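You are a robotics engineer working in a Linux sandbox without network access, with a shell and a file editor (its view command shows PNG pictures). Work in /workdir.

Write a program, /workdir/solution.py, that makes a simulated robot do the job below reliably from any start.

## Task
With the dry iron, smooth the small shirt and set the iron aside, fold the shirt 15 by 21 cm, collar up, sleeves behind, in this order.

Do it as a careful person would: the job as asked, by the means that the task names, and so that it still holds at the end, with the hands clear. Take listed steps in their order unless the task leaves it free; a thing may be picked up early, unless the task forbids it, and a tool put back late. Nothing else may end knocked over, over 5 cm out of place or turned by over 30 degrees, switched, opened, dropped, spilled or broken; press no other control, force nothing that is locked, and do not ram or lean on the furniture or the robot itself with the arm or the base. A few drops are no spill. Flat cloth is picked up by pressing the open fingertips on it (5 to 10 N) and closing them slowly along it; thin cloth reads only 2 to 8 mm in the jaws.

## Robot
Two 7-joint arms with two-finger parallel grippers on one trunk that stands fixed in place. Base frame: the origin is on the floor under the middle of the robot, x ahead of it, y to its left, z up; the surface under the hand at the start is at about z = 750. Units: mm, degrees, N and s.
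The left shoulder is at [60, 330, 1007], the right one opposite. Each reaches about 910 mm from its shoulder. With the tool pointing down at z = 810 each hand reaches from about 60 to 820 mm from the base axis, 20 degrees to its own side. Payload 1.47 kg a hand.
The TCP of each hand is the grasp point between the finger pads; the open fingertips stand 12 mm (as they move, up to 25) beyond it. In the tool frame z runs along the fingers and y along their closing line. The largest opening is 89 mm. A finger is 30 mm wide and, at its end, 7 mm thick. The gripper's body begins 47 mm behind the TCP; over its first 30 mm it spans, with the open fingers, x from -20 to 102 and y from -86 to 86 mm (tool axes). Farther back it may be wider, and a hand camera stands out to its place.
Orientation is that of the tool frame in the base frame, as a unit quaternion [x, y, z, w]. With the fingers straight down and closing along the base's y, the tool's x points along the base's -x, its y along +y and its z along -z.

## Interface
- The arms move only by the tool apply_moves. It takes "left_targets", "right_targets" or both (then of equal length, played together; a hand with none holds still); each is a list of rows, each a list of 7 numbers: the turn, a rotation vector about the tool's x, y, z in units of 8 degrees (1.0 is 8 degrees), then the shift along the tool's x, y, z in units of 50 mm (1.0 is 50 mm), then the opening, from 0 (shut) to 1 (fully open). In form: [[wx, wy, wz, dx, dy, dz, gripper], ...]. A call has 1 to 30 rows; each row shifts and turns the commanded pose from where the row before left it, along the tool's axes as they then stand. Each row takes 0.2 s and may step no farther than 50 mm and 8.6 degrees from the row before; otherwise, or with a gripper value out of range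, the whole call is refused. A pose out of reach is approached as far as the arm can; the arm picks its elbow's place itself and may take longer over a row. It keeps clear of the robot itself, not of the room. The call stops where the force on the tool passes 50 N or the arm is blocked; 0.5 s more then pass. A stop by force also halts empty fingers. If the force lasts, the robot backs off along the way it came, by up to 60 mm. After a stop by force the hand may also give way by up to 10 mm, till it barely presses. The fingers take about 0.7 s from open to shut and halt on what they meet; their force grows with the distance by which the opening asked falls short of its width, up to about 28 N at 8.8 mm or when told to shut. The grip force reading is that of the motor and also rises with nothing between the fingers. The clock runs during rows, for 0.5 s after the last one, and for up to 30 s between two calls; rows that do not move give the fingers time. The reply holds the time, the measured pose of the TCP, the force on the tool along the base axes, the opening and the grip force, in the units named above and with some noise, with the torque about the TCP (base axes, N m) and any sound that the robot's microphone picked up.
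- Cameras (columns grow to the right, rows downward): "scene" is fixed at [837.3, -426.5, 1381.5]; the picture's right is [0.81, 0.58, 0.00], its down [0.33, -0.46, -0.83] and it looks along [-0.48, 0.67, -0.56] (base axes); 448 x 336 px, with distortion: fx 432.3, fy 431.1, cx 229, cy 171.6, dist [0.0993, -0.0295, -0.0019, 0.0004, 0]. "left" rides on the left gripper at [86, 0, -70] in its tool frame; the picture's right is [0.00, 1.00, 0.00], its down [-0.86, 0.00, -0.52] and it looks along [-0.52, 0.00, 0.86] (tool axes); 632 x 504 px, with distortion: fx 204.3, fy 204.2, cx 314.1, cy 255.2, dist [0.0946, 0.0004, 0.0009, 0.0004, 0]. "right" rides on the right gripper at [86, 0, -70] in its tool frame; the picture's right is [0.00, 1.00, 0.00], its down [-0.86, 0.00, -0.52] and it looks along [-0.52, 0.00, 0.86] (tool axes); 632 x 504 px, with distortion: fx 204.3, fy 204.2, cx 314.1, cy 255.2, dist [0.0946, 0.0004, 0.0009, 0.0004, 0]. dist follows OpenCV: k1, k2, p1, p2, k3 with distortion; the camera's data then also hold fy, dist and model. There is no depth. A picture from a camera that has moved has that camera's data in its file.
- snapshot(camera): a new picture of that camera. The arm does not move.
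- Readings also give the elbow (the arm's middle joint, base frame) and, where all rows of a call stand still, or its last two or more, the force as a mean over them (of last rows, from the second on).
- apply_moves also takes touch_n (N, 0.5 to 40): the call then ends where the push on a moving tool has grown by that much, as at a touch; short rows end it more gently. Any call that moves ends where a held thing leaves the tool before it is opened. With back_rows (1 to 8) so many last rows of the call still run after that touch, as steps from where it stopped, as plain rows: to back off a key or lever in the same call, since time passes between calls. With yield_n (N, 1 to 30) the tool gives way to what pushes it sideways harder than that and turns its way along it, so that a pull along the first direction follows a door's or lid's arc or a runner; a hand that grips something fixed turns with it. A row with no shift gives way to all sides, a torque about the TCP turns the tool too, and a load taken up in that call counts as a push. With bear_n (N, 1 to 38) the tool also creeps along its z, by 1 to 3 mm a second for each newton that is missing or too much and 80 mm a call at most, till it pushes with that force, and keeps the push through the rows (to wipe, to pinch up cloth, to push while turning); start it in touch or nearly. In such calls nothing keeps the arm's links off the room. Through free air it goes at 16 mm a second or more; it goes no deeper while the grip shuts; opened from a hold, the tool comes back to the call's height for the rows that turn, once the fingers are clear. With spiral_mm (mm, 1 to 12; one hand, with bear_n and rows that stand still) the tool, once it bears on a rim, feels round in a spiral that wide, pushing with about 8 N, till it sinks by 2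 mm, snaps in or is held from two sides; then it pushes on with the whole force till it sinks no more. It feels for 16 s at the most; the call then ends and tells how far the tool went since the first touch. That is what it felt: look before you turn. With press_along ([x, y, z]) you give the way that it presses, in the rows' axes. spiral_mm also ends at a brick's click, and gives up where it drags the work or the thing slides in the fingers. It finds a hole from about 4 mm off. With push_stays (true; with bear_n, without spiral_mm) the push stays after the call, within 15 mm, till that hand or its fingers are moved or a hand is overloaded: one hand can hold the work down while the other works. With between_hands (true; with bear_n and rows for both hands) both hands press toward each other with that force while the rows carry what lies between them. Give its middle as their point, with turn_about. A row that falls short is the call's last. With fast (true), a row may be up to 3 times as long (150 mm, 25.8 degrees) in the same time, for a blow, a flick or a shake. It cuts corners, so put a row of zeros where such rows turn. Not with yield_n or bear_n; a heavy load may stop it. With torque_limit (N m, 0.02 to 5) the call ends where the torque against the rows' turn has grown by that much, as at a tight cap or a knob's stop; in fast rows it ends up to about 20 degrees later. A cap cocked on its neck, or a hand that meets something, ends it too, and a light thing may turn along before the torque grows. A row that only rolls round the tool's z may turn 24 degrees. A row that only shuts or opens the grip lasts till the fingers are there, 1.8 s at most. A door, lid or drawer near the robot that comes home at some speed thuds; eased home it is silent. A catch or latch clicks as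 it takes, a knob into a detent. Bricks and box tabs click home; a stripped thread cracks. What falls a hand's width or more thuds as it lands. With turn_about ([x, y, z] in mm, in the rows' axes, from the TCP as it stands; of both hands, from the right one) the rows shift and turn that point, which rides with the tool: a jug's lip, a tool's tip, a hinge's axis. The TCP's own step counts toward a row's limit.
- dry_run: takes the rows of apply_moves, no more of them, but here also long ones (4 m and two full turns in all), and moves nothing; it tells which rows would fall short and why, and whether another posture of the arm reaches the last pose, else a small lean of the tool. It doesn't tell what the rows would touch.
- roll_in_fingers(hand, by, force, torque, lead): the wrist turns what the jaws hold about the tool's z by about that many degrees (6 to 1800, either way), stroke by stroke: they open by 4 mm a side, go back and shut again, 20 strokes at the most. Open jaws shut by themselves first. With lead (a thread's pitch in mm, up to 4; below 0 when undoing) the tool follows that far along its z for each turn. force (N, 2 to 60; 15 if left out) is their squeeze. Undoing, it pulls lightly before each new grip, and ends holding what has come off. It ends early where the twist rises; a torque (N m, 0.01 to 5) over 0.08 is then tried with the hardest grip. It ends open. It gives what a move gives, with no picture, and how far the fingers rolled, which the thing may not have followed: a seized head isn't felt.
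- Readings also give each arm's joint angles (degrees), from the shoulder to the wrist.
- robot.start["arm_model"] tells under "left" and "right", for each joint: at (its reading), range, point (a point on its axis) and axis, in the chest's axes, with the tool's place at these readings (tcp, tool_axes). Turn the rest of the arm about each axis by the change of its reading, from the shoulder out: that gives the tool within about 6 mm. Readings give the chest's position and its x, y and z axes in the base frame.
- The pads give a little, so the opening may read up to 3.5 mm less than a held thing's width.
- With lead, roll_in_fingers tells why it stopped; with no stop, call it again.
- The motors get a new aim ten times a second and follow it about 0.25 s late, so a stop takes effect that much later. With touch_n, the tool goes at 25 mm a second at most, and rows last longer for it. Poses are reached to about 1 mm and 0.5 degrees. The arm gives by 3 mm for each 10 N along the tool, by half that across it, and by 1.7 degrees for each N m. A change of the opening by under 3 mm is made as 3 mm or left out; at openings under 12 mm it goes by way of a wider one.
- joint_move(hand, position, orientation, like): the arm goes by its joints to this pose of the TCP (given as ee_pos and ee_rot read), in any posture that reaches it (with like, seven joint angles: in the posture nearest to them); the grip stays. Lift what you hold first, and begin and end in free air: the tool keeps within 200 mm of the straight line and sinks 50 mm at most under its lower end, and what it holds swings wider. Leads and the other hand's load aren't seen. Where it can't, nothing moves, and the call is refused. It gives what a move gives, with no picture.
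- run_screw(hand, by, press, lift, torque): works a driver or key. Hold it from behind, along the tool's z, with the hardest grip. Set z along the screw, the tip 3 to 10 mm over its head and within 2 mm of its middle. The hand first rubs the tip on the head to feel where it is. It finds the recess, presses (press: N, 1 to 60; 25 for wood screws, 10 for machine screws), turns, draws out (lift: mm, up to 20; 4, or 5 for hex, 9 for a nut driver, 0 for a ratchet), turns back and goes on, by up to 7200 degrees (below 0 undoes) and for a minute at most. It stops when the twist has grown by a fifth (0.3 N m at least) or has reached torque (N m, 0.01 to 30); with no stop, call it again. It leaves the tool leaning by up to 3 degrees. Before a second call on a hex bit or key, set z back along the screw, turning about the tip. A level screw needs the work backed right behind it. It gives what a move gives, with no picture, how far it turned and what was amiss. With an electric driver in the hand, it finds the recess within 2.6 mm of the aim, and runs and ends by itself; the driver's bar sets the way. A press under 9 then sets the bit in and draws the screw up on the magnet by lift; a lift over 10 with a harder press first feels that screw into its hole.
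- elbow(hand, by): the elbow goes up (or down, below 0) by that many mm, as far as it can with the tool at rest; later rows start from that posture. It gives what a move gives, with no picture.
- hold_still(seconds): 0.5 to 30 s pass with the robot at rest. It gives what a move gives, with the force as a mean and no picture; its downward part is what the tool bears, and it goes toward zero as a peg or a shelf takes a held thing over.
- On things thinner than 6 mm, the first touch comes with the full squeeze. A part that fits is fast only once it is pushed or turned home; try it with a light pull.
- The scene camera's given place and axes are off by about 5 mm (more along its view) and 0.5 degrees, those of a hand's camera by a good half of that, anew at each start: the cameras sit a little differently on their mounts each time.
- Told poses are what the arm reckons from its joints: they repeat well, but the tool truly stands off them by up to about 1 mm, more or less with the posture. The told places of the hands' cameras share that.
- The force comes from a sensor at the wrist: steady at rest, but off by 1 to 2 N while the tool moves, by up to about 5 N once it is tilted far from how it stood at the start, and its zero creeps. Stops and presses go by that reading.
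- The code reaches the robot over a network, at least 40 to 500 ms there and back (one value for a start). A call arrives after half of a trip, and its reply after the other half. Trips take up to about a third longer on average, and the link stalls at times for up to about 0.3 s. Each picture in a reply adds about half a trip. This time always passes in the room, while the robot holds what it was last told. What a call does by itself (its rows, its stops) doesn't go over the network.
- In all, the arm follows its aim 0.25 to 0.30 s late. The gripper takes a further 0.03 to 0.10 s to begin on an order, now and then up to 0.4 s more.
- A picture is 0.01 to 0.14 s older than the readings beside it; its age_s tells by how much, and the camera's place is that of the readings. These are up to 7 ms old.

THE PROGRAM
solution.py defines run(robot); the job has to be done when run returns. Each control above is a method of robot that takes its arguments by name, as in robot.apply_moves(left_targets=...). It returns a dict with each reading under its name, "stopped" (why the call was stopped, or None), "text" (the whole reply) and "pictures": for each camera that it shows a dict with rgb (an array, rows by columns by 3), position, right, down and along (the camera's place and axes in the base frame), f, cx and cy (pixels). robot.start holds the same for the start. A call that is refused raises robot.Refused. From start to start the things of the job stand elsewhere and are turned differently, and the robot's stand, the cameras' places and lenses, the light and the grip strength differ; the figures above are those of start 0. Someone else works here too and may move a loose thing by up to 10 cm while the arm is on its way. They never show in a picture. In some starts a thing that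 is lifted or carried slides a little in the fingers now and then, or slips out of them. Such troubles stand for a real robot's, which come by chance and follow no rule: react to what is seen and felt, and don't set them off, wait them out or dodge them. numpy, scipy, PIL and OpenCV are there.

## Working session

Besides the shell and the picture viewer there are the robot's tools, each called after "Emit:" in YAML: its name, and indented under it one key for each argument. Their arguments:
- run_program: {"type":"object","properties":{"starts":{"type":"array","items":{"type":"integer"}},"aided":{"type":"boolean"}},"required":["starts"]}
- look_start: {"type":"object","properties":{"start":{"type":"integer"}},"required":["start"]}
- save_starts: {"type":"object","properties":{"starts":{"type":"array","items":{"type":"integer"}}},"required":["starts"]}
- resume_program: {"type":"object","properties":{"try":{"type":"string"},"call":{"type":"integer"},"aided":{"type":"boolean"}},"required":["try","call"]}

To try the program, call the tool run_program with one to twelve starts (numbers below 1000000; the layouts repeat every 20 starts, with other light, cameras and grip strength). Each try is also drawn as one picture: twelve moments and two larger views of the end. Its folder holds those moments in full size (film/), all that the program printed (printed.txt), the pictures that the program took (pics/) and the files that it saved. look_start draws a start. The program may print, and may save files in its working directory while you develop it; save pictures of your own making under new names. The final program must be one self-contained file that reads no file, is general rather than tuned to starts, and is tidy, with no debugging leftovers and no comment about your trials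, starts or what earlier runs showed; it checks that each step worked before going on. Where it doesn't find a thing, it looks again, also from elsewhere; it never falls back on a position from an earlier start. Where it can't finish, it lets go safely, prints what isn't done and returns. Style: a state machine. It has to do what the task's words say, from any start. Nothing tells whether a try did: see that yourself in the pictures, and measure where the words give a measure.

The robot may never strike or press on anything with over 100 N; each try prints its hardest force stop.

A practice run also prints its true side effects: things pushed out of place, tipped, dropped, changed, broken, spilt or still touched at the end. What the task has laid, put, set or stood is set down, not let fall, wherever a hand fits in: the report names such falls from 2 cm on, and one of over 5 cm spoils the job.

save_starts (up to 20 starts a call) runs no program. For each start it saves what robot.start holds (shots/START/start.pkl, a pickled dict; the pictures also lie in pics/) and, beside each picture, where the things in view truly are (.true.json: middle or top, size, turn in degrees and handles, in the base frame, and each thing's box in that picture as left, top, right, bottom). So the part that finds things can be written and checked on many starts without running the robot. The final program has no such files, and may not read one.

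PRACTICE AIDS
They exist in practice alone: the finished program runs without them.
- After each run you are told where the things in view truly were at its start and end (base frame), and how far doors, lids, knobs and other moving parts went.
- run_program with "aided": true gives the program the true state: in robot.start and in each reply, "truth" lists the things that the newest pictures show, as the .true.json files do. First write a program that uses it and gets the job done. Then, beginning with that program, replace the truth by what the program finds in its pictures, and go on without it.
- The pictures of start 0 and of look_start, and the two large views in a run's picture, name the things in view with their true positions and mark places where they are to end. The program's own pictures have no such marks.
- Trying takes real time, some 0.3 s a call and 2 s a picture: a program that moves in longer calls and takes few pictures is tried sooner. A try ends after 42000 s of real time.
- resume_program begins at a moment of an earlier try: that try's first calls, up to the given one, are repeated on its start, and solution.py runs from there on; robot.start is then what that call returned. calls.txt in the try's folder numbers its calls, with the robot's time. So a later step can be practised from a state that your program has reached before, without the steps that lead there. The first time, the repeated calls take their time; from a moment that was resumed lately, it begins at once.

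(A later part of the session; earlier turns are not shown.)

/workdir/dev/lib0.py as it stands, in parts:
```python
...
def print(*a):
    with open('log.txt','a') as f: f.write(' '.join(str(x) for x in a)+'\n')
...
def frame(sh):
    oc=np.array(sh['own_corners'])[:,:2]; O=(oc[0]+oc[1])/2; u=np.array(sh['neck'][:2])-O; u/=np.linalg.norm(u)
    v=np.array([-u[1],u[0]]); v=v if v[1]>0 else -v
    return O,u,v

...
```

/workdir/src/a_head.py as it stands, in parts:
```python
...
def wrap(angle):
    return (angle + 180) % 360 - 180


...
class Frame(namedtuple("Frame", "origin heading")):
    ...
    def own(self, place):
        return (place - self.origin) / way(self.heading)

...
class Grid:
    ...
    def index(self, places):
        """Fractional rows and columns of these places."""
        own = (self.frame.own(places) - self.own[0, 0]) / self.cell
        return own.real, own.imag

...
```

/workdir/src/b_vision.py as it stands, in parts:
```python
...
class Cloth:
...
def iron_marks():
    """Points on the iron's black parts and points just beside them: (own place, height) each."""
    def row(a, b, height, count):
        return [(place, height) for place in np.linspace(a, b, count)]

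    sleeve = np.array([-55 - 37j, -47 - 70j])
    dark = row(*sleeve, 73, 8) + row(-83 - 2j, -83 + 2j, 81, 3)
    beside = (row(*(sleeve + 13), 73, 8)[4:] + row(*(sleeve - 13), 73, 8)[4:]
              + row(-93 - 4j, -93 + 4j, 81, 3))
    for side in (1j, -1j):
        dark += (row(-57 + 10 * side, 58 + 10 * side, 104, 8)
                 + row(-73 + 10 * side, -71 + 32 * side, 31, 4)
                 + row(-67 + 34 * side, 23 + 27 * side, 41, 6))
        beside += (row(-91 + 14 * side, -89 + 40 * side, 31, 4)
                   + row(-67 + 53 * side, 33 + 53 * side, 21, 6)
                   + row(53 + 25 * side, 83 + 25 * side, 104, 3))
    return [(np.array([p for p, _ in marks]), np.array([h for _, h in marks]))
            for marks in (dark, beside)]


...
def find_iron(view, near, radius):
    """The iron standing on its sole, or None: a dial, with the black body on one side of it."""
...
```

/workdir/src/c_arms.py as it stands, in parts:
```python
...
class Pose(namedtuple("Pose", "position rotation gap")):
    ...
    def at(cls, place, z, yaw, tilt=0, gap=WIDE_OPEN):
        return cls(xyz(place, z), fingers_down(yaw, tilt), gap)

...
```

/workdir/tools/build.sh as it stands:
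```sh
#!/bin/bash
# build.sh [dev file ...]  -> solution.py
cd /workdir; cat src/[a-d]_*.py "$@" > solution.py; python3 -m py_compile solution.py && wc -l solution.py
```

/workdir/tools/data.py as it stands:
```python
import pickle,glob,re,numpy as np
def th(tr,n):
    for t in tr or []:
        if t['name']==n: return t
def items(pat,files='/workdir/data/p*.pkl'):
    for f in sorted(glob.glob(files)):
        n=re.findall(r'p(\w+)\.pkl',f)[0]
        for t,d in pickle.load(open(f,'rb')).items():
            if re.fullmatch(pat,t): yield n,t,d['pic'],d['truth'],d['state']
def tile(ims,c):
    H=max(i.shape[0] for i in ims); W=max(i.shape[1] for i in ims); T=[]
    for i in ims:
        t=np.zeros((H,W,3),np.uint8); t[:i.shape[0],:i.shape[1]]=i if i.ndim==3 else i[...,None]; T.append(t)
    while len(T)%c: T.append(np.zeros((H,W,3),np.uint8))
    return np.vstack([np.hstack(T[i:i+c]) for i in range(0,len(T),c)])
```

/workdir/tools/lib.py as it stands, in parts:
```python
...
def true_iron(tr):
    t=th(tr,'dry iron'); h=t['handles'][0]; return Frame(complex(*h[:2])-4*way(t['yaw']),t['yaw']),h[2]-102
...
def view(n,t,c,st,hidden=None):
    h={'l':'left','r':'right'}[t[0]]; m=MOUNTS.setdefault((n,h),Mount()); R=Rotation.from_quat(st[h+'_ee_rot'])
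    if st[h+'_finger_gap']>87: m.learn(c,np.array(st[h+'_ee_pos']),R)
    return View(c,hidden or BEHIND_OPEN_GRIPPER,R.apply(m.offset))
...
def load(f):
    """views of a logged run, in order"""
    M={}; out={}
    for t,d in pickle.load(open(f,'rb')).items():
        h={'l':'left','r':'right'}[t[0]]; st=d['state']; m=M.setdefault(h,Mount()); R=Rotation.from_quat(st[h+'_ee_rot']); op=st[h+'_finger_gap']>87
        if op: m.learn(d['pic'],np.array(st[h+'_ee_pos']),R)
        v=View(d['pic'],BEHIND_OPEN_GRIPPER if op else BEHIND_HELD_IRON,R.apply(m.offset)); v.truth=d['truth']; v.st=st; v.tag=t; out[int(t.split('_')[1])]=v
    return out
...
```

```bash
cd /workdir && cat src/c_arms.py
```

```text
# ---------------------------------------------------------------- moving

HANDS = ("left", "right")
SHOULDERS = {"left": 60 + 330j, "right": 60 - 330j}
SHOULDER_Z, WRIST_REACH, WRIST_TO_TCP = 1002, 716, 237
WIDE_OPEN = 89
FINGERTIP = 24  # beyond the TCP, once the fingers are half shut
TRAVEL_Z = 950


def fingers_down(yaw, tilt=0):
    """The camera is on the side of `yaw`, and `tilt` swings the fingertips toward that side."""
    return Rotation.from_euler("ZYX", [yaw, -tilt, 180], degrees=True)


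def in_reach(hand, position, rotation):
    wrist = position - rotation.apply([0, 0, WRIST_TO_TCP])
    return np.linalg.norm(wrist - xyz(SHOULDERS[hand], SHOULDER_Z), axis=-1) <= WRIST_REACH


class Pose(namedtuple("Pose", "position rotation gap")):
    """Where the TCP is, how the tool is turned and how far the fingers are asked to open."""

    @classmethod
    def at(cls, place, z, yaw, tilt=0, gap=WIDE_OPEN):
        return cls(xyz(place, z), fingers_down(yaw, tilt), gap)

    @classmethod
    def of_tips(cls, place, height, rotation, gap):
        """The pose that has the fingertips at this height above the table."""
        return cls(xyz(place, TABLE_Z + height) - rotation.apply([0, 0, FINGERTIP]), rotation, gap)

    @property
    def place(self):
        return complex(*self.position[:2])

    @property
    def yaw(self):
        x, y, _ = self.rotation.apply([1, 0, 0])
        return np.degrees(np.arctan2(y, x))

    def raised(self, by):
        return self._replace(position=self.position + [0, 0, by])

    def at_height(self, z):
        return self.raised(z - self.position[2])

    def with_gap(self, gap):
        return self._replace(gap=gap)

    def turn_to(self, other):
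        return (self.rotation.inv() * other.rotation).as_rotvec(degrees=True)

    def toward(self, other, share):
        turn = Rotation.from_rotvec(self.turn_to(other) * share, degrees=True)
        return Pose(self.position + (other.position - self.position) * share,
                    self.rotation * turn, self.gap + (other.gap - self.gap) * share)

    def rows_to(self, other, speed):
        """How many rows of 0.2 s the straight way takes."""
        return int(1 + max(np.linalg.norm(other.position - self.position) / (0.2 * speed),
                           np.linalg.norm(self.turn_to(other)) / 7.5))

    def row_to(self, other):
        shift = self.rotation.inv().apply(other.position - self.position)
        return np.r_[self.turn_to(other) / 8, shift / 50,
                     np.clip(other.gap / WIDE_OPEN, 0, 1)].tolist()


class Arms:
    """The robot's controls in terms of poses. A move that fails raises Trouble."""

    def __init__(self, robot):
        self.robot, self.reading = robot, robot.start
        self.asked_gaps = dict.fromkeys(HANDS, WIDE_OPEN)
        self.mounts = {hand: Mount() for hand in HANDS}

    def pose(self, hand):
        return Pose(np.array(self.reading[f"{hand}_ee_pos"]),
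                    Rotation.from_quat(self.reading[f"{hand}_ee_rot"]), self.asked_gaps[hand])

    def gap(self, hand):
        return self.reading[f"{hand}_finger_gap"]

    def load(self, hand):
        return -self.reading[f"{hand}_force"][2]

    def follow(self, paths, speed=220, **options):
        """Take the hands together along their lists of poses. Tells whether a touch ended it."""
        hands = list(paths)
        steps = [[self.pose(hand) for hand in hands]]
        for goals in zip(*paths.values()):
            legs = list(zip(steps[-1], goals))
            count = max(start.rows_to(goal, speed) for start, goal in legs)
            steps += [[start.toward(goal, (i + 1) / count) for start, goal in legs]
                      for i in range(count)]
        for first in range(1, len(steps), 30):
            part = dict(zip(hands, zip(*steps[first:first + 30])))
            rows = {f"{hand}_targets": list(map(Pose.row_to, (self.pose(hand), *poses), poses))
                    for hand, poses in part.items()}
            try:
                self.reading = self.robot.apply_moves(**rows, **options)
            except self.robot.Refused as refusal:
                raise Trouble(f"a move was refused: {refusal}") from refusal
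            self.asked_gaps.update({hand: poses[-1].gap for hand, poses in part.items()})
            stopped = self.reading["stopped"]
            if stopped and "touch_n" in options and "as was asked" in stopped:
                return True
            if stopped:
                raise Trouble(f"a move was stopped: {stopped}")
            for hand, poses in part.items():
                if np.linalg.norm(self.pose(hand).position - poses[-1].position) > 18:
                    raise Trouble(f"the {hand} hand fell short of its goal")
        return False

    def go(self, hand, *poses, **options):
        return self.follow({hand: poses}, **options)

    def swing(self, hand, goal, elbow_out=0):
        """Go by the joints, high above the table, into a posture that is far from their limits."""
        side = 1 if hand == "right" else -1
        bearing = np.angle(goal.place - SHOULDERS[hand], deg=True)
        roll = (goal.yaw + 260) % 360 - 260 - bearing
        posture = [side * bearing - 20 - elbow_out, 35, 30 + elbow_out, 100, -25 - elbow_out / 2,
                   55, float(np.clip(12 - side * roll, -170, 170))]
        try:
            self.reading = self.robot.joint_move(hand=hand, position=goal.position.tolist(),
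                                                 orientation=goal.rotation.as_quat().tolist(),
                                                 like=posture)
        except self.robot.Refused:
            self.go(hand, goal)
        if self.reading["stopped"]:
            raise Trouble(f"a move was stopped: {self.reading['stopped']}")

    def look(self, hand, hidden=BEHIND_OPEN_GRIPPER):
        picture = self.robot.snapshot(camera=hand)["pictures"][hand]
        pose, mount = self.pose(hand), self.mounts[hand]
        if self.gap(hand) > WIDE_OPEN - 2:
            mount.learn(picture, pose.position, pose.rotation)
        return View(picture, hidden, pose.rotation.apply(mount.offset))


# ---------------------------------------------------------------- planning

IRONING_HEADING = 138  # keeps the cord behind the iron and the wrist clear of its limits
IRONING_Z = TABLE_Z + 2 + GRIP_HEIGHT
CARRY_Z = REST_TOP + 30 + GRIP_HEIGHT
NEAR, FAR = -1, 1
PINCH_GAP = 46

# Where a side is pinched, and by how much that place is laid down short of its mirror image.
Pinch = namedtuple("Pinch", "u v slack")
SIDE_PINCHES = {"left": Pinch(-153, 122, 0), "right": Pinch(61, 184, 6)}
FOLD_BULGE = 5


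def all_in_reach(hand, poses):
    return all(in_reach(hand, pose.position, pose.rotation) for pose in poses)


def corner_drop(tilt):
    """How far a tilted finger's corner stands below the middle of its end."""
    return 15 * abs(np.sin(np.radians(tilt)))


def working_place(views, shirt, table_edge):
    """The nearest place where the shirt can turn freely; the collar is to point to the right."""
    grid = Grid(Frame(shirt.origin, 0), 420, 420, 4)
    taken = find_other_things(views, grid, shirt, table_edge) | (grid.places.real < table_edge - 12)
    lack = np.maximum(SHIRT_RADIUS + 18 - grid.distance_to(taken), 0)
    return Frame(grid.places.flat[np.argmin(10 * lack + abs(grid.own))], -90)


def turning_paths(shirt, goal):
    """Two hands rest on the cloth, slide it to the goal and then turn it there."""
    turn = wrap(goal.heading - shirt.heading)
    stages = [(shirt.origin, -turn / 2)] * 2 + [
        (goal.origin, yaw) for yaw in np.linspace(-turn / 2, turn / 2, 2 + int(abs(turn) / 6))]
    for angle in range(110, 141, 5):
        paths = {hand: [Pose.of_tips(centre + 128 * way(yaw + side * angle), 2.5,
                                     fingers_down(yaw), 36) for centre, yaw in stages]
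                 for hand, side in zip(HANDS, (1, -1))}
        if all(all_in_reach(hand, path) for hand, path in paths.items()):
            return paths
    raise Trouble("the shirt is out of reach")


def holding(iron, z, tilt=0, gap=0):
    """The left hand at the iron's handle, with its camera over the heel."""
    return Pose.at(iron.origin, z, iron.heading - 180, tilt, gap)


def carrying_path(start, goal):
    """The iron is carried low; it turns early, so that its nose swings clear of the socket."""
    turn = (goal.heading + 90) % 360 - (start.heading + 90) % 360
    return [holding(Frame(start.origin + (goal.origin - start.origin) * share,
                          start.heading + turn * min(1, 1.2 * share)), CARRY_Z)
            for share in np.arange(1, 7) / 6]


def ironing_plan(views, shirt, table_edge):
    """Rings from the shirt's middle outward: the hand's tilt, and the places for the handle.

    The handle stays over the cloth, and the iron off the standing collar and other things.
    """
    grid = Grid(shirt, 400, 400, 4)
    keep_off = grid.distance_to(grid.filled(shirt.at(COLLAR))
                                | find_other_things(views, grid, shirt, table_edge)) < 6
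    body = Grid(Frame(0, shirt.heading), 150, 150, grid.cell).filled(
        Frame(0, IRONING_HEADING).at(IRON_BODY))
    free = ((cv2.dilate(keep_off.astype(np.uint8), body.astype(np.uint8)) == 0)
            & (grid.distance_to(~grid.filled(shirt.at(SHIRT))) > 30))
    for tilt in (0, 10, 20, 30):
        usable = free & in_reach("left", xyz(grid.places, IRONING_Z),
                                 fingers_down(IRONING_HEADING - 180, tilt))
        if usable.sum() == free.sum():
            break
    depth = grid.distance_to(~usable)
    if depth.max() < 45:
        raise Trouble("there is no room to iron the shirt")
    path = [grid.places.flat[depth.argmax()]]
    for level in np.arange(0, depth.max() - 10, 45)[::-1]:
        rings, _ = cv2.findContours((depth > level).astype(np.uint8), cv2.RETR_EXTERNAL,
                                    cv2.CHAIN_APPROX_NONE)
        columns, rows = cv2.approxPolyDP(max(rings, key=len), 1, True)[:, 0].T
        ring = grid.places[rows, columns]
        ring = np.roll(ring, -np.argmin(abs(ring - path[-1])))
        path += [*ring, ring[0]]
    return tilt, path + path[:1]


class SideFold:
    """One hand's part in folding a side of the shirt over the line |v| = `line`."""

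    def __init__(self, hand, shirt, side, pinch, line):
        self.shirt, self.side, self.pinch, self.line = shirt, side, pinch, line
        for tilt in range(0, 21, 4):
            self.tilt = tilt if hand == "left" else -tilt
            if all_in_reach(hand, self.closing()):
                return
        raise Trouble(f"the shirt's edge is out of the {hand} hand's reach")

    def tips(self, v, height, gap):
        return Pose.of_tips(self.shirt.at(complex(self.pinch.u, self.side * v)),
                            height + corner_drop(self.tilt),
                            fingers_down(self.shirt.heading, self.tilt), gap)

    def closing(self):
        """The inner finger stays; the outer one sweeps the cloth's edge up against it."""
        v, half = self.pinch.v, PINCH_GAP / 2
        return [self.tips(v + half, 2, PINCH_GAP)] * 2 + [
            self.tips(v + max(0, gap / 2 - half / 4), 2, gap) for gap in (39, 32, 25, 18, 11, 0)]

    def pulling(self, drag):
        return [self.tips(self.pinch.v + drag, 10, 0)]

    def carrying(self, drag):
        radius = self.pinch.v - self.line
        return [self.tips(drag + self.line + radius * np.cos(np.pi * s) + self.pinch.slack * s,
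                          5 + 0.85 * radius * np.sin(np.pi * s) + 10 * s, 0)
                for s in np.arange(1, 13) / 12]

    def leaving(self, drag):
        end = drag + 2 * self.line - self.pinch.v + self.pinch.slack
        return [self.tips(end - onward, 15 + up, 27)
                for onward, up in ((1, 0), (2, 1), (9, 10), (17, 30), (17, 60))]


class HalfFold:
    """One hand carries the collar over to the hem, so that the shirt's front comes on top."""

    COLLAR_U, FOLD_U, SLACK, LEAN = 196, SHIRT[0].real + PACKET_LENGTH - 10, 14, 45

    def __init__(self, shirt):
        self.shirt = shirt
        for self.tilt, self.hand in itertools.product(range(0, 41, 5), HANDS):
            if all_in_reach(self.hand, self.closing() + self.carrying() + self.leaving()):
                return
        raise Trouble("the collar is out of reach")

    def tips(self, u, height, share, gap):
        lean = Rotation.from_rotvec(xyz(way(self.shirt.heading - 90), 0) * self.LEAN * share,
                                    degrees=True)
        return Pose.of_tips(self.shirt.at(u), height + corner_drop(self.tilt),
                            lean * fingers_down(self.shirt.heading + 90, self.tilt), gap)

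    def closing(self):
        """The collar stands up, so it is taken without pressing on the layers below."""
        return [self.tips(self.COLLAR_U, 9, 0, gap) for gap in (PINCH_GAP, 38, 30, 22, 14, 0)]

    def carrying(self):
        radius = self.COLLAR_U - self.FOLD_U
        return [self.tips(self.FOLD_U + radius * np.cos(np.pi * s) + self.SLACK * s,
                          9 + 0.85 * radius * np.sin(np.pi * s) + 18 * s, s, 0)
                for s in np.arange(1, 19) / 18]

    def leaving(self):
        end = 2 * self.FOLD_U - self.COLLAR_U + self.SLACK
        return [self.tips(end - onward, 27 + up, 1, 36)
                for onward, up in ((1, 0), (2, 1), (15, 8), (30, 25), (40, 55), (40, 95))]
```

```bash
cd /workdir && cat src/d_job.py
```

```text
# ---------------------------------------------------------------- the job

CAMERA_DOWN = 31  # the tilt at which a hand camera looks straight down
PARKED = {"left": Pose.at(280 + 480j, 1000, 0), "right": Pose.at(320 - 500j, 1000, 0, 15)}
LOOKOUTS = {"left": (520 + 330j, 480 + 130j, 560 - 40j), "right": (410 - 70j, 430 - 280j, 430 + 120j)}
HOVER_Z = REST_TOP + GRIP_HEIGHT + 66
CLEAR_Z = 925
MOST_TRIES = 5
STEPS = ("smoothing the shirt", "setting the iron aside", "folding the sides in",
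         "folding the shirt to size")


class Job:
    """Each state is a method that returns the next state. After Trouble it is tried again."""

    def __init__(self, robot):
        self.arms = Arms(robot)
        self.tries = Counter()
        self.done = set()
        self.shirt = self.cloth = self.views = self.table_edge = None
        self.iron = self.iron_home = self.ironing = None
        self.iron_state = self.smooth  # what the iron is taken up for
        self.iron_is_aside = True
        self.side = NEAR

    def run(self):
        state = self.locate_shirt
        while state:
            self.tries[state.__name__] += 1
            if self.tries[state.__name__] > MOST_TRIES:
                print(f"Giving up at {state.__name__}.")
                state = self.give_up
            try:
                state = state()
            except Trouble as trouble:
                print(f"{state.__name__}: {trouble}")
                state = self.recover(state)
        for step in STEPS:
            if step not in self.done:
                print(f"Not done: {step}.")

    def recover(self, state):
        self.let_go()
        if state in (self.take_iron, self.smooth, self.locate_rest, self.put_iron):
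            return self.take_iron
        if state in (self.fold_side, self.tuck_in):
            return self.inspect_side
        return {self.turn_shirt: self.align_shirt, self.fold_in_half: self.inspect_packet,
                self.give_up: None, self.withdraw: None}.get(state, state)

    # ---- states: laying the shirt ready

    def locate_shirt(self):
        self.park("left")
        for place in LOOKOUTS["right"]:
            self.arms.swing("right", Pose.at(place, 1050, 0, CAMERA_DOWN))
            views = [self.arms.look("right")]
            self.shirt = find_shirt(views, place + 140)
            if self.shirt:
                self.table_edge = find_table_edge(views, self.shirt.origin)
                return self.align_shirt
        raise Trouble("the shirt was not found")

    def align_shirt(self):
        self.look_at_cloth(self.shirt)
        self.shirt = find_shirt(self.views, self.shirt.origin)
        if not self.shirt:
            return self.locate_shirt
        goal = working_place(self.views, self.shirt, self.table_edge)
        turns = self.tries["turn_shirt"]
        if not self.shirt.is_near(goal, 14 + 8 * turns, 4 + 2 * turns):
            return self.turn_shirt
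        if STEPS[0] in self.done:
            return self.fold_side
        self.ironing = ironing_plan(self.views, self.shirt, self.table_edge)
        self.iron_state = self.smooth
        return self.locate_iron

    def turn_shirt(self):
        paths = turning_paths(self.shirt, working_place(self.views, self.shirt, self.table_edge))
        self.approach_cloth({hand: path[0] for hand, path in paths.items()})
        self.arms.follow(paths, speed=70, bear_n=3)
        self.rise(HANDS)
        return self.align_shirt

    # ---- states: ironing

    def locate_iron(self):
        self.park("right")
        for place in LOOKOUTS["left"]:
            self.arms.swing("left", Pose.at(place, 1070, 0, CAMERA_DOWN))
            iron = find_iron(self.arms.look("left"), place + 180, 280)
            if iron:
                self.iron = iron.frame
                self.swing_over("left", holding(self.iron, 1000), elbow_out=35)
                return self.take_iron
        raise Trouble("the iron was not found")

    def take_iron(self):
        iron = self.look_at_iron()
        if not iron:
            return self.locate_iron
        self.iron_home = self.iron_home or iron.frame
        grip = holding(iron.frame, np.clip(iron.sole_z, TABLE_Z, REST_TOP) + GRIP_HEIGHT)
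        self.arms.go("left", grip.raised(30).with_gap(64), grip.with_gap(64), speed=110)
        self.iron_is_aside = False
        self.arms.go("left", grip)
        self.lift_iron()
        return self.iron_state

    def smooth(self):
        tilt, path = self.ironing
        middle = Frame(path[0], IRONING_HEADING)
        self.carry_iron(middle)
        if self.cloth.has_moved([self.arms.look("left", BEHIND_HELD_IRON)]):
            return self.locate_rest
        self.set_iron_down(middle, IRONING_Z)
        self.shift_grip(middle, tilt)
        strokes = [holding(Frame(place, IRONING_HEADING), IRONING_Z, tilt) for place in path]
        down = strokes[0].rotation.inv().apply([0, 0, -1]).tolist()
        self.arms.go("left", *strokes, speed=65, bear_n=6, press_along=down)
        self.shift_grip(middle, 0)
        self.lift_iron()
        if not self.cloth.has_moved([self.arms.look("left", BEHIND_HELD_IRON)]):
            self.done.add(STEPS[0])
        return self.locate_rest

    def locate_rest(self):
        """From beside it, where the iron in the hand does not hide it."""
        self.iron_state, home = self.locate_rest, self.iron_home
        for offset, heading in ((-92 - 255j, IRONING_HEADING), (-92 - 225j, 160)):
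            self.carry_iron(Frame(home.origin + offset, heading))
            rest = find_rest(self.arms.look("left", BEHIND_HELD_IRON), home)
            if rest:
                self.iron_home = home if rest.is_near(home, 15, 10) else rest
                break
        return self.put_iron

    def put_iron(self):
        self.iron_state = self.put_iron
        self.carry_iron(self.iron_home)
        self.set_iron_down(self.iron_home, REST_TOP + GRIP_HEIGHT)
        self.release_iron()
        iron = self.look_at_iron()
        if not (iron and iron.frame.is_near(self.iron_home, 20, 12)):
            raise Trouble("the iron does not stand on its rest")
        self.iron_is_aside = True
        if STEPS[0] in self.done:
            self.done.add(STEPS[1])
        self.arms.go("left", holding(self.iron.shifted(-60), 1000, gap=WIDE_OPEN))
        self.park("left")
        return self.align_shirt

    # ---- states: folding

    def fold_side(self):
        if self.side == NEAR:
            self.lay_over(SIDE_PINCHES, PACKET_WIDTH / 2 - FOLD_BULGE, self.drag())
        else:
            own = self.shirt.own(self.cloth.places)
            near_edge = np.percentile(own.imag[own.imag < 0], 1)
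            line = np.clip(near_edge + PACKET_WIDTH, 66, 82) - FOLD_BULGE
            self.lay_over(SIDE_PINCHES, line)
        return self.inspect_side

    def inspect_side(self):
        self.look_at_cloth(self.shirt)
        self.shirt = (find_shirt(self.views, self.shirt.origin, lambda own: own.imag > 20)
                      or self.shirt)
        if fit_shirt(self.views, self.shirt, lambda own: own.imag * self.side > 100)[1] > 0.75:
            return self.fold_side
        if self.overhang():
            return self.tuck_in
        if self.side == NEAR:
            self.side = FAR
            del self.tries["fold_side"], self.tries["inspect_side"], self.tries["tuck_in"]
            return self.fold_side
        self.done.add(STEPS[2])
        return self.fold_in_half

    def tuck_in(self):
        pinch = self.overhang()
        self.lay_over({"left" if pinch.u < -45 else "right": pinch}, PACKET_WIDTH / 2 - FOLD_BULGE)
        return self.inspect_side

    def fold_in_half(self):
        strip = self.cloth.outline().frame
        self.shirt = Frame(strip.at(3), strip.heading)
        fold = HalfFold(self.shirt)
        hand = fold.hand
        self.approach_cloth({hand: fold.closing()[0]})
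        self.arms.go(hand, *fold.closing())
        self.check_cloth_held([hand])
        self.arms.go(hand, *fold.carrying())
        self.check_cloth_held([hand])
        self.arms.go(hand, *fold.leaving())
        self.rise([hand])
        return self.inspect_packet

    def inspect_packet(self):
        self.look_at_cloth(Frame(self.shirt.at(-PACKET_LENGTH / 2), self.shirt.heading))
        _, length, width = self.cloth.outline()
        print(f"The shirt measures {width:.0f} by {length:.0f} mm.")
        if length > 1.8 * PACKET_LENGTH:
            return self.fold_in_half
        if abs(length - PACKET_LENGTH) < 25 and abs(width - PACKET_WIDTH) < 25:
            self.done.add(STEPS[3])
        return self.withdraw

    # ---- states: ending

    def withdraw(self):
        for hand in HANDS:
            self.park(hand)

    def give_up(self):
        """A hot iron is not to stay on the shirt or on the table."""
        if not self.iron_is_aside:
            self.let_go()
            self.iron_state = self.put_iron
            if self.take_iron() == self.put_iron:
                self.put_iron()
        return self.withdraw

    # ---- steps of both hands

    def park(self, hand):
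        if np.linalg.norm(self.arms.pose(hand).position - PARKED[hand].position) > 20:
            self.arms.swing(hand, PARKED[hand])

    def swing_over(self, hand, pose, elbow_out=0):
        """To this pose or, if that is too far, to one that is nearer to the shoulder."""
        while not in_reach(hand, pose.position, pose.rotation):
            pose = pose._replace(position=pose.position + xyz(SHOULDERS[hand] - pose.place, 0) / 20)
        self.arms.swing(hand, pose, elbow_out)

    def rise(self, hands):
        poses = {hand: self.arms.pose(hand) for hand in hands}
        self.arms.follow({hand: [pose.at_height(max(pose.position[2], CLEAR_Z))]
                          for hand, pose in poses.items()})

    def let_go(self):
        """Set down what the hands hold, open them and lift them clear."""
        for hand in HANDS:
            pose = self.arms.pose(hand)
            if pose.position[2] > TRAVEL_Z and pose.gap > 0:
                continue
            with contextlib.suppress(Trouble):
                if hand == "left" and not self.iron_is_aside:
                    if self.iron_hangs():
                        self.arms.go(hand, pose.at_height(IRONING_Z - 12), speed=25, touch_n=6)
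                    self.release_iron()
                else:
                    self.arms.go(hand, pose.with_gap(max(pose.gap, 30)))
            with contextlib.suppress(Trouble):
                self.rise([hand])

    # ---- steps with the iron

    def look_at_iron(self):
        """From right over its handle; the hand follows it if it stands elsewhere."""
        for _ in range(3):
            expected = self.iron
            self.arms.go("left", holding(expected, HOVER_Z, gap=WIDE_OPEN))
            iron = find_iron(self.arms.look("left"), expected.at(DIAL_U), 150)
            if not iron:
                return None
            self.iron = iron.frame
            if iron.frame.is_near(expected, 15, 10):
                break
        return iron

    def held_iron(self):
        pose = self.arms.pose("left")
        return Frame(pose.place, wrap(pose.yaw + 180))

    def iron_hangs(self):
        return 23 < self.arms.gap("left") < 35 and self.arms.load("left") > 4.5

    def lift_iron(self):
        self.arms.go("left", self.arms.pose("left").at_height(CARRY_Z), speed=60)
        if not self.iron_hangs():
            raise Trouble("the iron did not come up with the hand")

    def carry_iron(self, goal):
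        self.arms.go("left", *carrying_path(self.held_iron(), goal), speed=78)
        if not self.iron_hangs():
            raise Trouble("the iron has slipped out of the hand")

    def set_iron_down(self, frame, z):
        self.arms.go("left", holding(frame, z + 12), speed=60)
        if not self.arms.go("left", holding(frame, z - 12), speed=25, touch_n=6):
            raise Trouble("the iron did not touch down")

    def shift_grip(self, frame, tilt):
        """With the iron standing, loosen the fingers and take it anew at the proper height."""
        grip = holding(frame, IRONING_Z, tilt)
        self.arms.go("left", self.arms.pose("left").with_gap(34))
        self.arms.go("left", grip.with_gap(34), grip)
        if not 23 < self.arms.gap("left") < 35:
            raise Trouble("the handle is not between the fingers")

    def release_iron(self):
        self.iron = self.held_iron()
        self.arms.go("left", self.arms.pose("left").with_gap(64))
        self.arms.go("left", self.arms.pose("left").at_height(HOVER_Z))

    # ---- steps with the cloth

    def look_at_cloth(self, near):
        """From three sides, so that glare or a finger in one picture is made up for by another."""
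        self.views = []
        for offset, yaw in ((-120 + 65j, 0), (-195 - 105j, 0), (-80 - 160j, 60)):
            place = near.origin + offset
            lookout = Pose.at(complex(max(place.real, 330), place.imag), 985, yaw, CAMERA_DOWN)
            self.arms.follow({"left": [PARKED["left"]], "right": [lookout]})
            self.views.append(self.arms.look("right"))
        self.cloth = Cloth(self.views, near, self.table_edge)

    def approach_cloth(self, goals):
        """Bring the fingertips just over the cloth, after a last look that it is still there."""
        for hand, aside in (("right", -45j), ("left", 45j)):
            if hand in goals:
                above = goals[hand]._replace(position=xyz(goals[hand].place + aside, TRAVEL_Z))
                self.swing_over(hand, above)
            else:
                self.park(hand)
        self.arms.follow({hand: [goal.raised(90).with_gap(WIDE_OPEN)]
                          for hand, goal in goals.items()})
        if self.cloth.has_moved([self.arms.look(hand) for hand in goals]):
            raise Trouble("the shirt has been moved")
        self.lower(goals)

    def lower(self, goals):
        self.arms.follow({hand: [goal.raised(28)] for hand, goal in goals.items()}, speed=150)
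        self.arms.follow({hand: [goal.raised(3)] for hand, goal in goals.items()}, speed=50)

    def empty_hands(self, hands):
        return [hand for hand in hands if self.arms.gap(hand) < 1.5]

    def check_cloth_held(self, hands):
        if self.empty_hands(hands):
            raise Trouble("the cloth is not between the fingers")

    def drag(self):
        """How far the shirt is pulled in: clear of the iron, in easy reach, but on the table."""
        x = self.shirt.origin.real
        wanted = x - min(self.iron_home.origin.real - 182, 470)
        return float(np.clip(wanted, 0, max(0, x - self.table_edge - PACKET_WIDTH / 2 - 23)))

    def overhang(self):
        """The pinch for what juts out farthest on the side being folded, or None."""
        own = self.shirt.own(self.cloth.places)
        out = own.imag * self.side
        if out.max() < PACKET_WIDTH / 2 + 35:
            return None
        return Pinch(np.median(own.real[out > out.max() - 20]), out.max() - 34, 3)

    def lay_over(self, pinches, line, drag=0):
        """Pinch the shirt's edge, pull the whole shirt outward by `drag`, and fold the side in."""
        folds, empty = {}, list(pinches)
        for shift in (0, 8, -10):
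            for hand in empty:
                pinch = pinches[hand]._replace(v=pinches[hand].v + shift)
                folds[hand] = SideFold(hand, self.shirt, self.side, pinch, line)
            starts = {hand: folds[hand].closing()[0] for hand in empty}
            if shift:
                self.arms.follow({hand: [self.arms.pose(hand).raised(25)] for hand in empty})
                self.lower(starts)
            else:
                self.approach_cloth(starts)
            self.arms.follow({hand: folds[hand].closing() for hand in empty}, bear_n=7)
            empty = self.empty_hands(folds)
            if not empty:
                break
        self.check_cloth_held(folds)
        if drag:
            self.arms.follow({hand: fold.pulling(drag) for hand, fold in folds.items()}, speed=110)
            self.shirt = Frame(self.shirt.at(1j * self.side * drag), self.shirt.heading)
        self.arms.follow({hand: fold.carrying(drag) for hand, fold in folds.items()}, speed=160)
        self.arms.follow({hand: fold.leaving(drag) for hand, fold in folds.items()})
        self.rise(folds)


def run(robot):
    Job(robot).run()
```

```bash
cd /workdir && cat /tmp/a.py; echo ------; cat dev/log.py; echo -----; cat tools/lib.py; echo ----
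```

```text
exec(open('/workdir/tools/lib.py').read())
V=[(n,t,view(n,t,c,st),true_iron(tr)) for n,t,c,tr,st in items('l_(survey|hover60|drop60)')]
for n in (2,5,11,18):
    L=[v for v in load(f'/workdir/data/g{n}.pkl').values() if v.tag.startswith('l') and 'locate_iron' in v.tag][:2]
    V+=[(n,t,v,true_iron(v.truth)) for t,v in zip(('l_survey','l_hover60'),L)]
pickle.dump([(n,t,v.picture,v.redness,v.light,tuple(T),z) for n,t,v,(T,z) in V],open('/tmp/iv.pkl','wb'))
def row(a,b,h,c): return [(p,h) for p in np.linspace(a,b,c)]
def two(f): return f(1j)+f(-1j)
sl=np.array([-55-37j,-47-70j])
G=dict(dsleeve=row(*sl,73,8),dbump=row(-83-2j,-83+2j,81,3),dhandle=two(lambda s:row(-57+10*s,58+10*s,104,8)),dheel=two(lambda s:row(-73+10*s,-71+32*s,31,4)),dside=two(lambda s:row(-67+34*s,23+27*s,41,6)),
 bsleeve=row(*(sl+13),73,8)[4:]+row(*(sl-13),73,8)[4:],bbump=row(-93-4j,-93+4j,81,3),bheel=two(lambda s:row(-91+14*s,-89+40*s,31,4)),bside=two(lambda s:row(-67+53*s,33+53*s,21,6)),bnose=two(lambda s:row(53+25*s,83+25*s,104,3)))
_fr=find_rings; C={}
def find_rings(v,g,z):
    if id(v) not in C: C[id(v)]=_fr(v,g,z)[:2]
    return C[id(v)]
def test(name,G):
    global iron_marks
    iron_marks=lambda:[(np.array([p for p,_ in m]),np.array([h for _,h in m])) for m in (sum((v for k,v in G.items() if k[0]==c),[]) for c in 'db')]
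    R={}; no=0
    for n,t,v,(T,z) in V:
        I=find_iron(v,T.at(70),70)
        if I is None: no+=1; continue
        e=T.own(I.frame.origin); R.setdefault(t,[]).append((e.real,e.imag,wrap(I.frame.heading-T.heading),I.sole_z-z))
    print(f'{name:9}',no,*[f"{t[2:6]} {np.mean(r,0).round(1)} {abs(np.array(r)).max(0).round().astype(int)}" for t,r in R.items()],sep=' | ')
test('all',G)
for k in G: test(k,{a:b for a,b in G.items() if a!=k})
test('+cord',dict(G,bcord=row(-46-76j,-45-79j,73,6),dend=row(-48-66j,-47-69j,73,6)))
test('+bump',dict(G,bb=two(lambda s:row(-85+15*s,-87+17*s,81,4)),db=two(lambda s:row(-82+5*s,-85+6*s,81,4))))
test('+side',dict(G,ds=two(lambda s:row(-60+42*s,-10+43*s,31,6))))
------


# ======== development logging (never part of the final program)
import pickle, time, traceback
T0 = time.time(); PICS = {}; NOW = dict(state='', job=None, truth=None)
def log(*a):
    with open('log.txt', 'a') as f: f.write(' '.join(str(x) for x in a) + '\n')
def th(tr, n):
    for t in tr or []:
        if t['name'] == n: return t
def truth_str():
    tr, job, o = NOW['truth'], NOW['job'], ''
    t = th(tr, 'small shirt')
    if t and job and job.shirt:
        P = np.array(t['own_corners'] + [t['neck']]); w = job.shirt.own(P[:, 0] + 1j * P[:, 1])
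        o += ' S' + ' '.join(f'{a.real:.0f},{a.imag:.0f},{z - 750:.0f}' for a, z in zip(w, P[:, 2])) + f" top{t['top_z']:.0f}"
    t = th(tr, 'dry iron')
    if t and 'fold' not in NOW['state']: o += f" I{[round(v) for v in t['handles'][0]]} y{t['yaw']:.0f} t{t['tilt']}"
    return o
class Proxy:
    def __init__(s, r): s.r = r; s.start = r.start; s.Refused = r.Refused; s.n = 0; s.last = r.start
    def __getattr__(s, name):
        def call(**kw):
            try: r = getattr(s.r, name)(**kw)
            except s.Refused as e: log('   REFUSED', name, kw.get('hand'), kw.get('position'), e); raise
            s.n += 1; NOW['truth'] = r.get('truth'); reply = r; r = s.last = {**s.last, 'stopped': None, 'text': '', **r}
            hs = [h for h in HANDS if h + '_targets' in kw or kw.get('hand') == h]
            o = f"  {s.n} t{r['time_s']} {name[:4]}"
            if name == 'snapshot':
                h = kw['camera']; tag = f"{h[0]}_{s.n}_{NOW['state']}"; o += ' ' + tag
                job = NOW['job']
                PICS[tag] = dict(pic=r['pictures'][h], truth=r.get('truth'), state=dict({k: v for k, v in r.items() if k not in ('pictures', 'truth', 'text')}, shirt=job and job.shirt and tuple(job.shirt), edge=job and job.table_edge))
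                pickle.dump(PICS, open('pics.pkl', 'wb'))
            for h in hs:
                o += f" {h[0].upper()}{[round(v) for v in r[h + '_ee_pos']]} F{r[h + '_force']} g{r[h + '_finger_gap']}".replace(', ', ',')
                if name == 'joint_move' or r['stopped']: o += f" q{[round(v) for v in r[h + '_joint angles']]}".replace(', ', ',')
            if r['stopped']: o += ' STOP ' + str(r['stopped'])[:90]
            for l in r['text'].split('\n'):
                if any(w in l for w in ('out of reach', 'short', 'sound', 'heard', 'thud', 'clear of')): o += ' TEXT ' + l[:200]
            log(o + truth_str()); return reply
        return call
def traced(name):
    f = getattr(Job, name)
    def g(self):
        NOW['state'] = name; NOW['job'] = self; log(f'== {name} real {time.time() - T0:.0f}')
        try: r = f(self)
        except Trouble as e: log('   TROUBLE', e); raise
        log(f'   -> shirt {self.shirt and (np.round(self.shirt.origin), round(self.shirt.heading, 1))} iron {self.iron and (np.round(self.iron.origin), self.iron.heading)}'.replace('np.complex128', '').replace('np.float64', '').replace('np.int64', '') + truth_str()); return r
    g.__name__ = name; setattr(Job, name, g)
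for _n in 'locate_shirt align_shirt turn_shirt locate_iron take_iron smooth locate_rest put_iron fold_side inspect_side tuck_in fold_in_half inspect_packet withdraw give_up'.split(): traced(_n)
def main(robot): Job(robot).run()
def run(robot):
    try: main(Proxy(robot))
    except Exception: log(traceback.format_exc()); print(traceback.format_exc()[-150:])
-----
import sys; sys.path.insert(0,'/workdir/tools')
from data import *
import cv2,time,glob
exec(''.join(open(f).read() for f in sorted(glob.glob('/workdir/src/[a-d]_*.py'))))
TP=np.array([-175-154j,-175+154j,172+131j,172-131j,205])
def true_shirt(tr):
    t=th(tr,'small shirt'); P=np.array(t['own_corners']+[t['neck']])[:,:2]@[1,1j]
    r=((P-P.mean())*(TP-TP.mean()).conj()).sum(); r/=abs(r); return Frame(P.mean()-r*TP.mean(),np.degrees(np.angle(r)))
def true_iron(tr):
    t=th(tr,'dry iron'); h=t['handles'][0]; return Frame(complex(*h[:2])-4*way(t['yaw']),t['yaw']),h[2]-102
def err(T,F): e=T.own(F.origin); return f"{e.real:.0f},{e.imag:.0f},{wrap(F.heading-T.heading):.1f}"
MOUNTS={}
def view(n,t,c,st,hidden=None):
    h={'l':'left','r':'right'}[t[0]]; m=MOUNTS.setdefault((n,h),Mount()); R=Rotation.from_quat(st[h+'_ee_rot'])
    if st[h+'_finger_gap']>87: m.learn(c,np.array(st[h+'_ee_pos']),R)
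    return View(c,hidden or BEHIND_OPEN_GRIPPER,R.apply(m.offset))
import json,pickle
def starts(h):
    for d in sorted(glob.glob('/workdir/shots/*'),key=lambda d:int(d.split('/')[-1])):
        st=pickle.load(open(d+'/start.pkl','rb')); tr=sum((json.load(open(f))['things'] for f in glob.glob(d+'/pics/*.true.json')),[])
        yield 's'+d.split('/')[-1],h[0]+'_start',st['pictures'][h],tr,st
def load(f):
    """views of a logged run, in order"""
    M={}; out={}
    for t,d in pickle.load(open(f,'rb')).items():
        h={'l':'left','r':'right'}[t[0]]; st=d['state']; m=M.setdefault(h,Mount()); R=Rotation.from_quat(st[h+'_ee_rot']); op=st[h+'_finger_gap']>87
        if op: m.learn(d['pic'],np.array(st[h+'_ee_pos']),R)
        v=View(d['pic'],BEHIND_OPEN_GRIPPER if op else BEHIND_HELD_IRON,R.apply(m.offset)); v.truth=d['truth']; v.st=st; v.tag=t; out[int(t.split('_')[1])]=v
    return out
def top(v,grid,z=753):
    im=np.dstack([np.nan_to_num(v.sample(v.picture['rgb'][...,i].astype(float),grid.places,z)) for i in range(3)]).astype(np.uint8); return im[::-1,::-1]
def show(ims,c,name='a'): cv2.imwrite(f'/workdir/out/{name}.png',tile([np.ascontiguousarray(i) for i in ims],c)[...,::-1])
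----
```

```bash
cd /workdir && python3 - <<'E'
import re
s=open('src/b_vision.py').read()
old=s[s.index("    sleeve = np.array([-55 - 37j"):s.index("    for side in (1j, -1j):\n        dark +=")]
new='''    sleeve = np.array([-53 - 37j, -45 - 70j])
    dark = (row(*sleeve, 73, 8) + row(-46 - 66j, -45 - 69j, 73, 6)
            + row(-83 - 2j, -83 + 2j, 81, 3))
    beside = (row(*(sleeve + 13), 73, 8)[4:] + row(*(sleeve - 13), 73, 8)[4:]
              + row(-44 - 76j, -43 - 79j, 73, 6) + row(-93 - 4j, -93 + 4j, 81, 3))
'''
open('src/b_vision.py','w').write(s.replace(old,new))
E
cat > /tmp/b.py <<'E'
exec(open('/workdir/tools/lib.py').read())
V=[(n,t,view(n,t,c,st),true_iron(tr)) for n,t,c,tr,st in items('l_(survey|hover60|drop60)')]
for n in (2,5,11,18):
    L=[v for v in load(f'/workdir/data/g{n}.pkl').values() if v.tag.startswith('l') and 'locate_iron' in v.tag][:2]
    V+=[(n,t,v,true_iron(v.truth)) for t,v in zip(('l_survey','l_hover60'),L)]
R={};no=0
for n,t,v,(T,z) in V:
    I=find_iron(v,T.at(70),70)
    if I is None: no+=1; continue
    e=T.own(I.frame.origin); R.setdefault(t,[]).append((e.real,e.imag,wrap(I.frame.heading-T.heading),I.sole_z-z))
print(no)
for t,r in R.items(): print(t,len(r),np.mean(r,0).round(1),np.std(r,0).round(1),abs(np.array(r)).max(0).round())
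E
python3 /tmp/b.py
```

```text
0
l_survey 16 [-1.1 -0.7 -0.2 -5.2] [3.7 3.7 2.  6.1] [ 8.  7.  3. 11.]
l_hover60 13 [ 1.4  0.7 -1.  -1.7] [2.5 2.7 1.4 1.6] [7. 7. 3. 3.]
l_drop60 8 [ 1.6  3.2 -2.8 -0.8] [1.9 0.9 1.6 1.4] [4. 4. 6. 3.]
```

```bash
cd /workdir && tools/build.sh && timeout 500 python3 tools/fake2.py 2 18 2>&1 | tail -8; tools/build.sh dev/log.py
```

```text
1082 solution.py
2 (448, -120, 175)  goal 20j edge -246 tilt 20 rows 228 cover 0.955 >1s 0.929 max 12s
 line 70 drag 90 tilt [0, 0] line 73 drag 0 tilt [0, 0] half left 0 -2,-1,0.0
The shirt measures 146 by 206 mm.
   calls 120 t 265 cpu 4 near {'left': (297, [357.0, 161.0, 819.0]), 'right': (205, [174.0, -161.0, 784.0])} far 700
18 (654, 29, 12)  goal (-0+24j) edge -246 tilt 30 rows 222 cover 0.955 >1s 0.924 max 12s
 line 70 drag 148 tilt [0, 0] line 71 drag 0 tilt [0, -8] half left 0 -2,-1,-0.1
The shirt measures 144 by 206 mm.
   calls 120 t 269 cpu 4 near {'left': (347, [384.0, 206.0, 784.0]), 'right': (296, [335.0, -329.0, 996.0])} far 719
1136 solution.py
```

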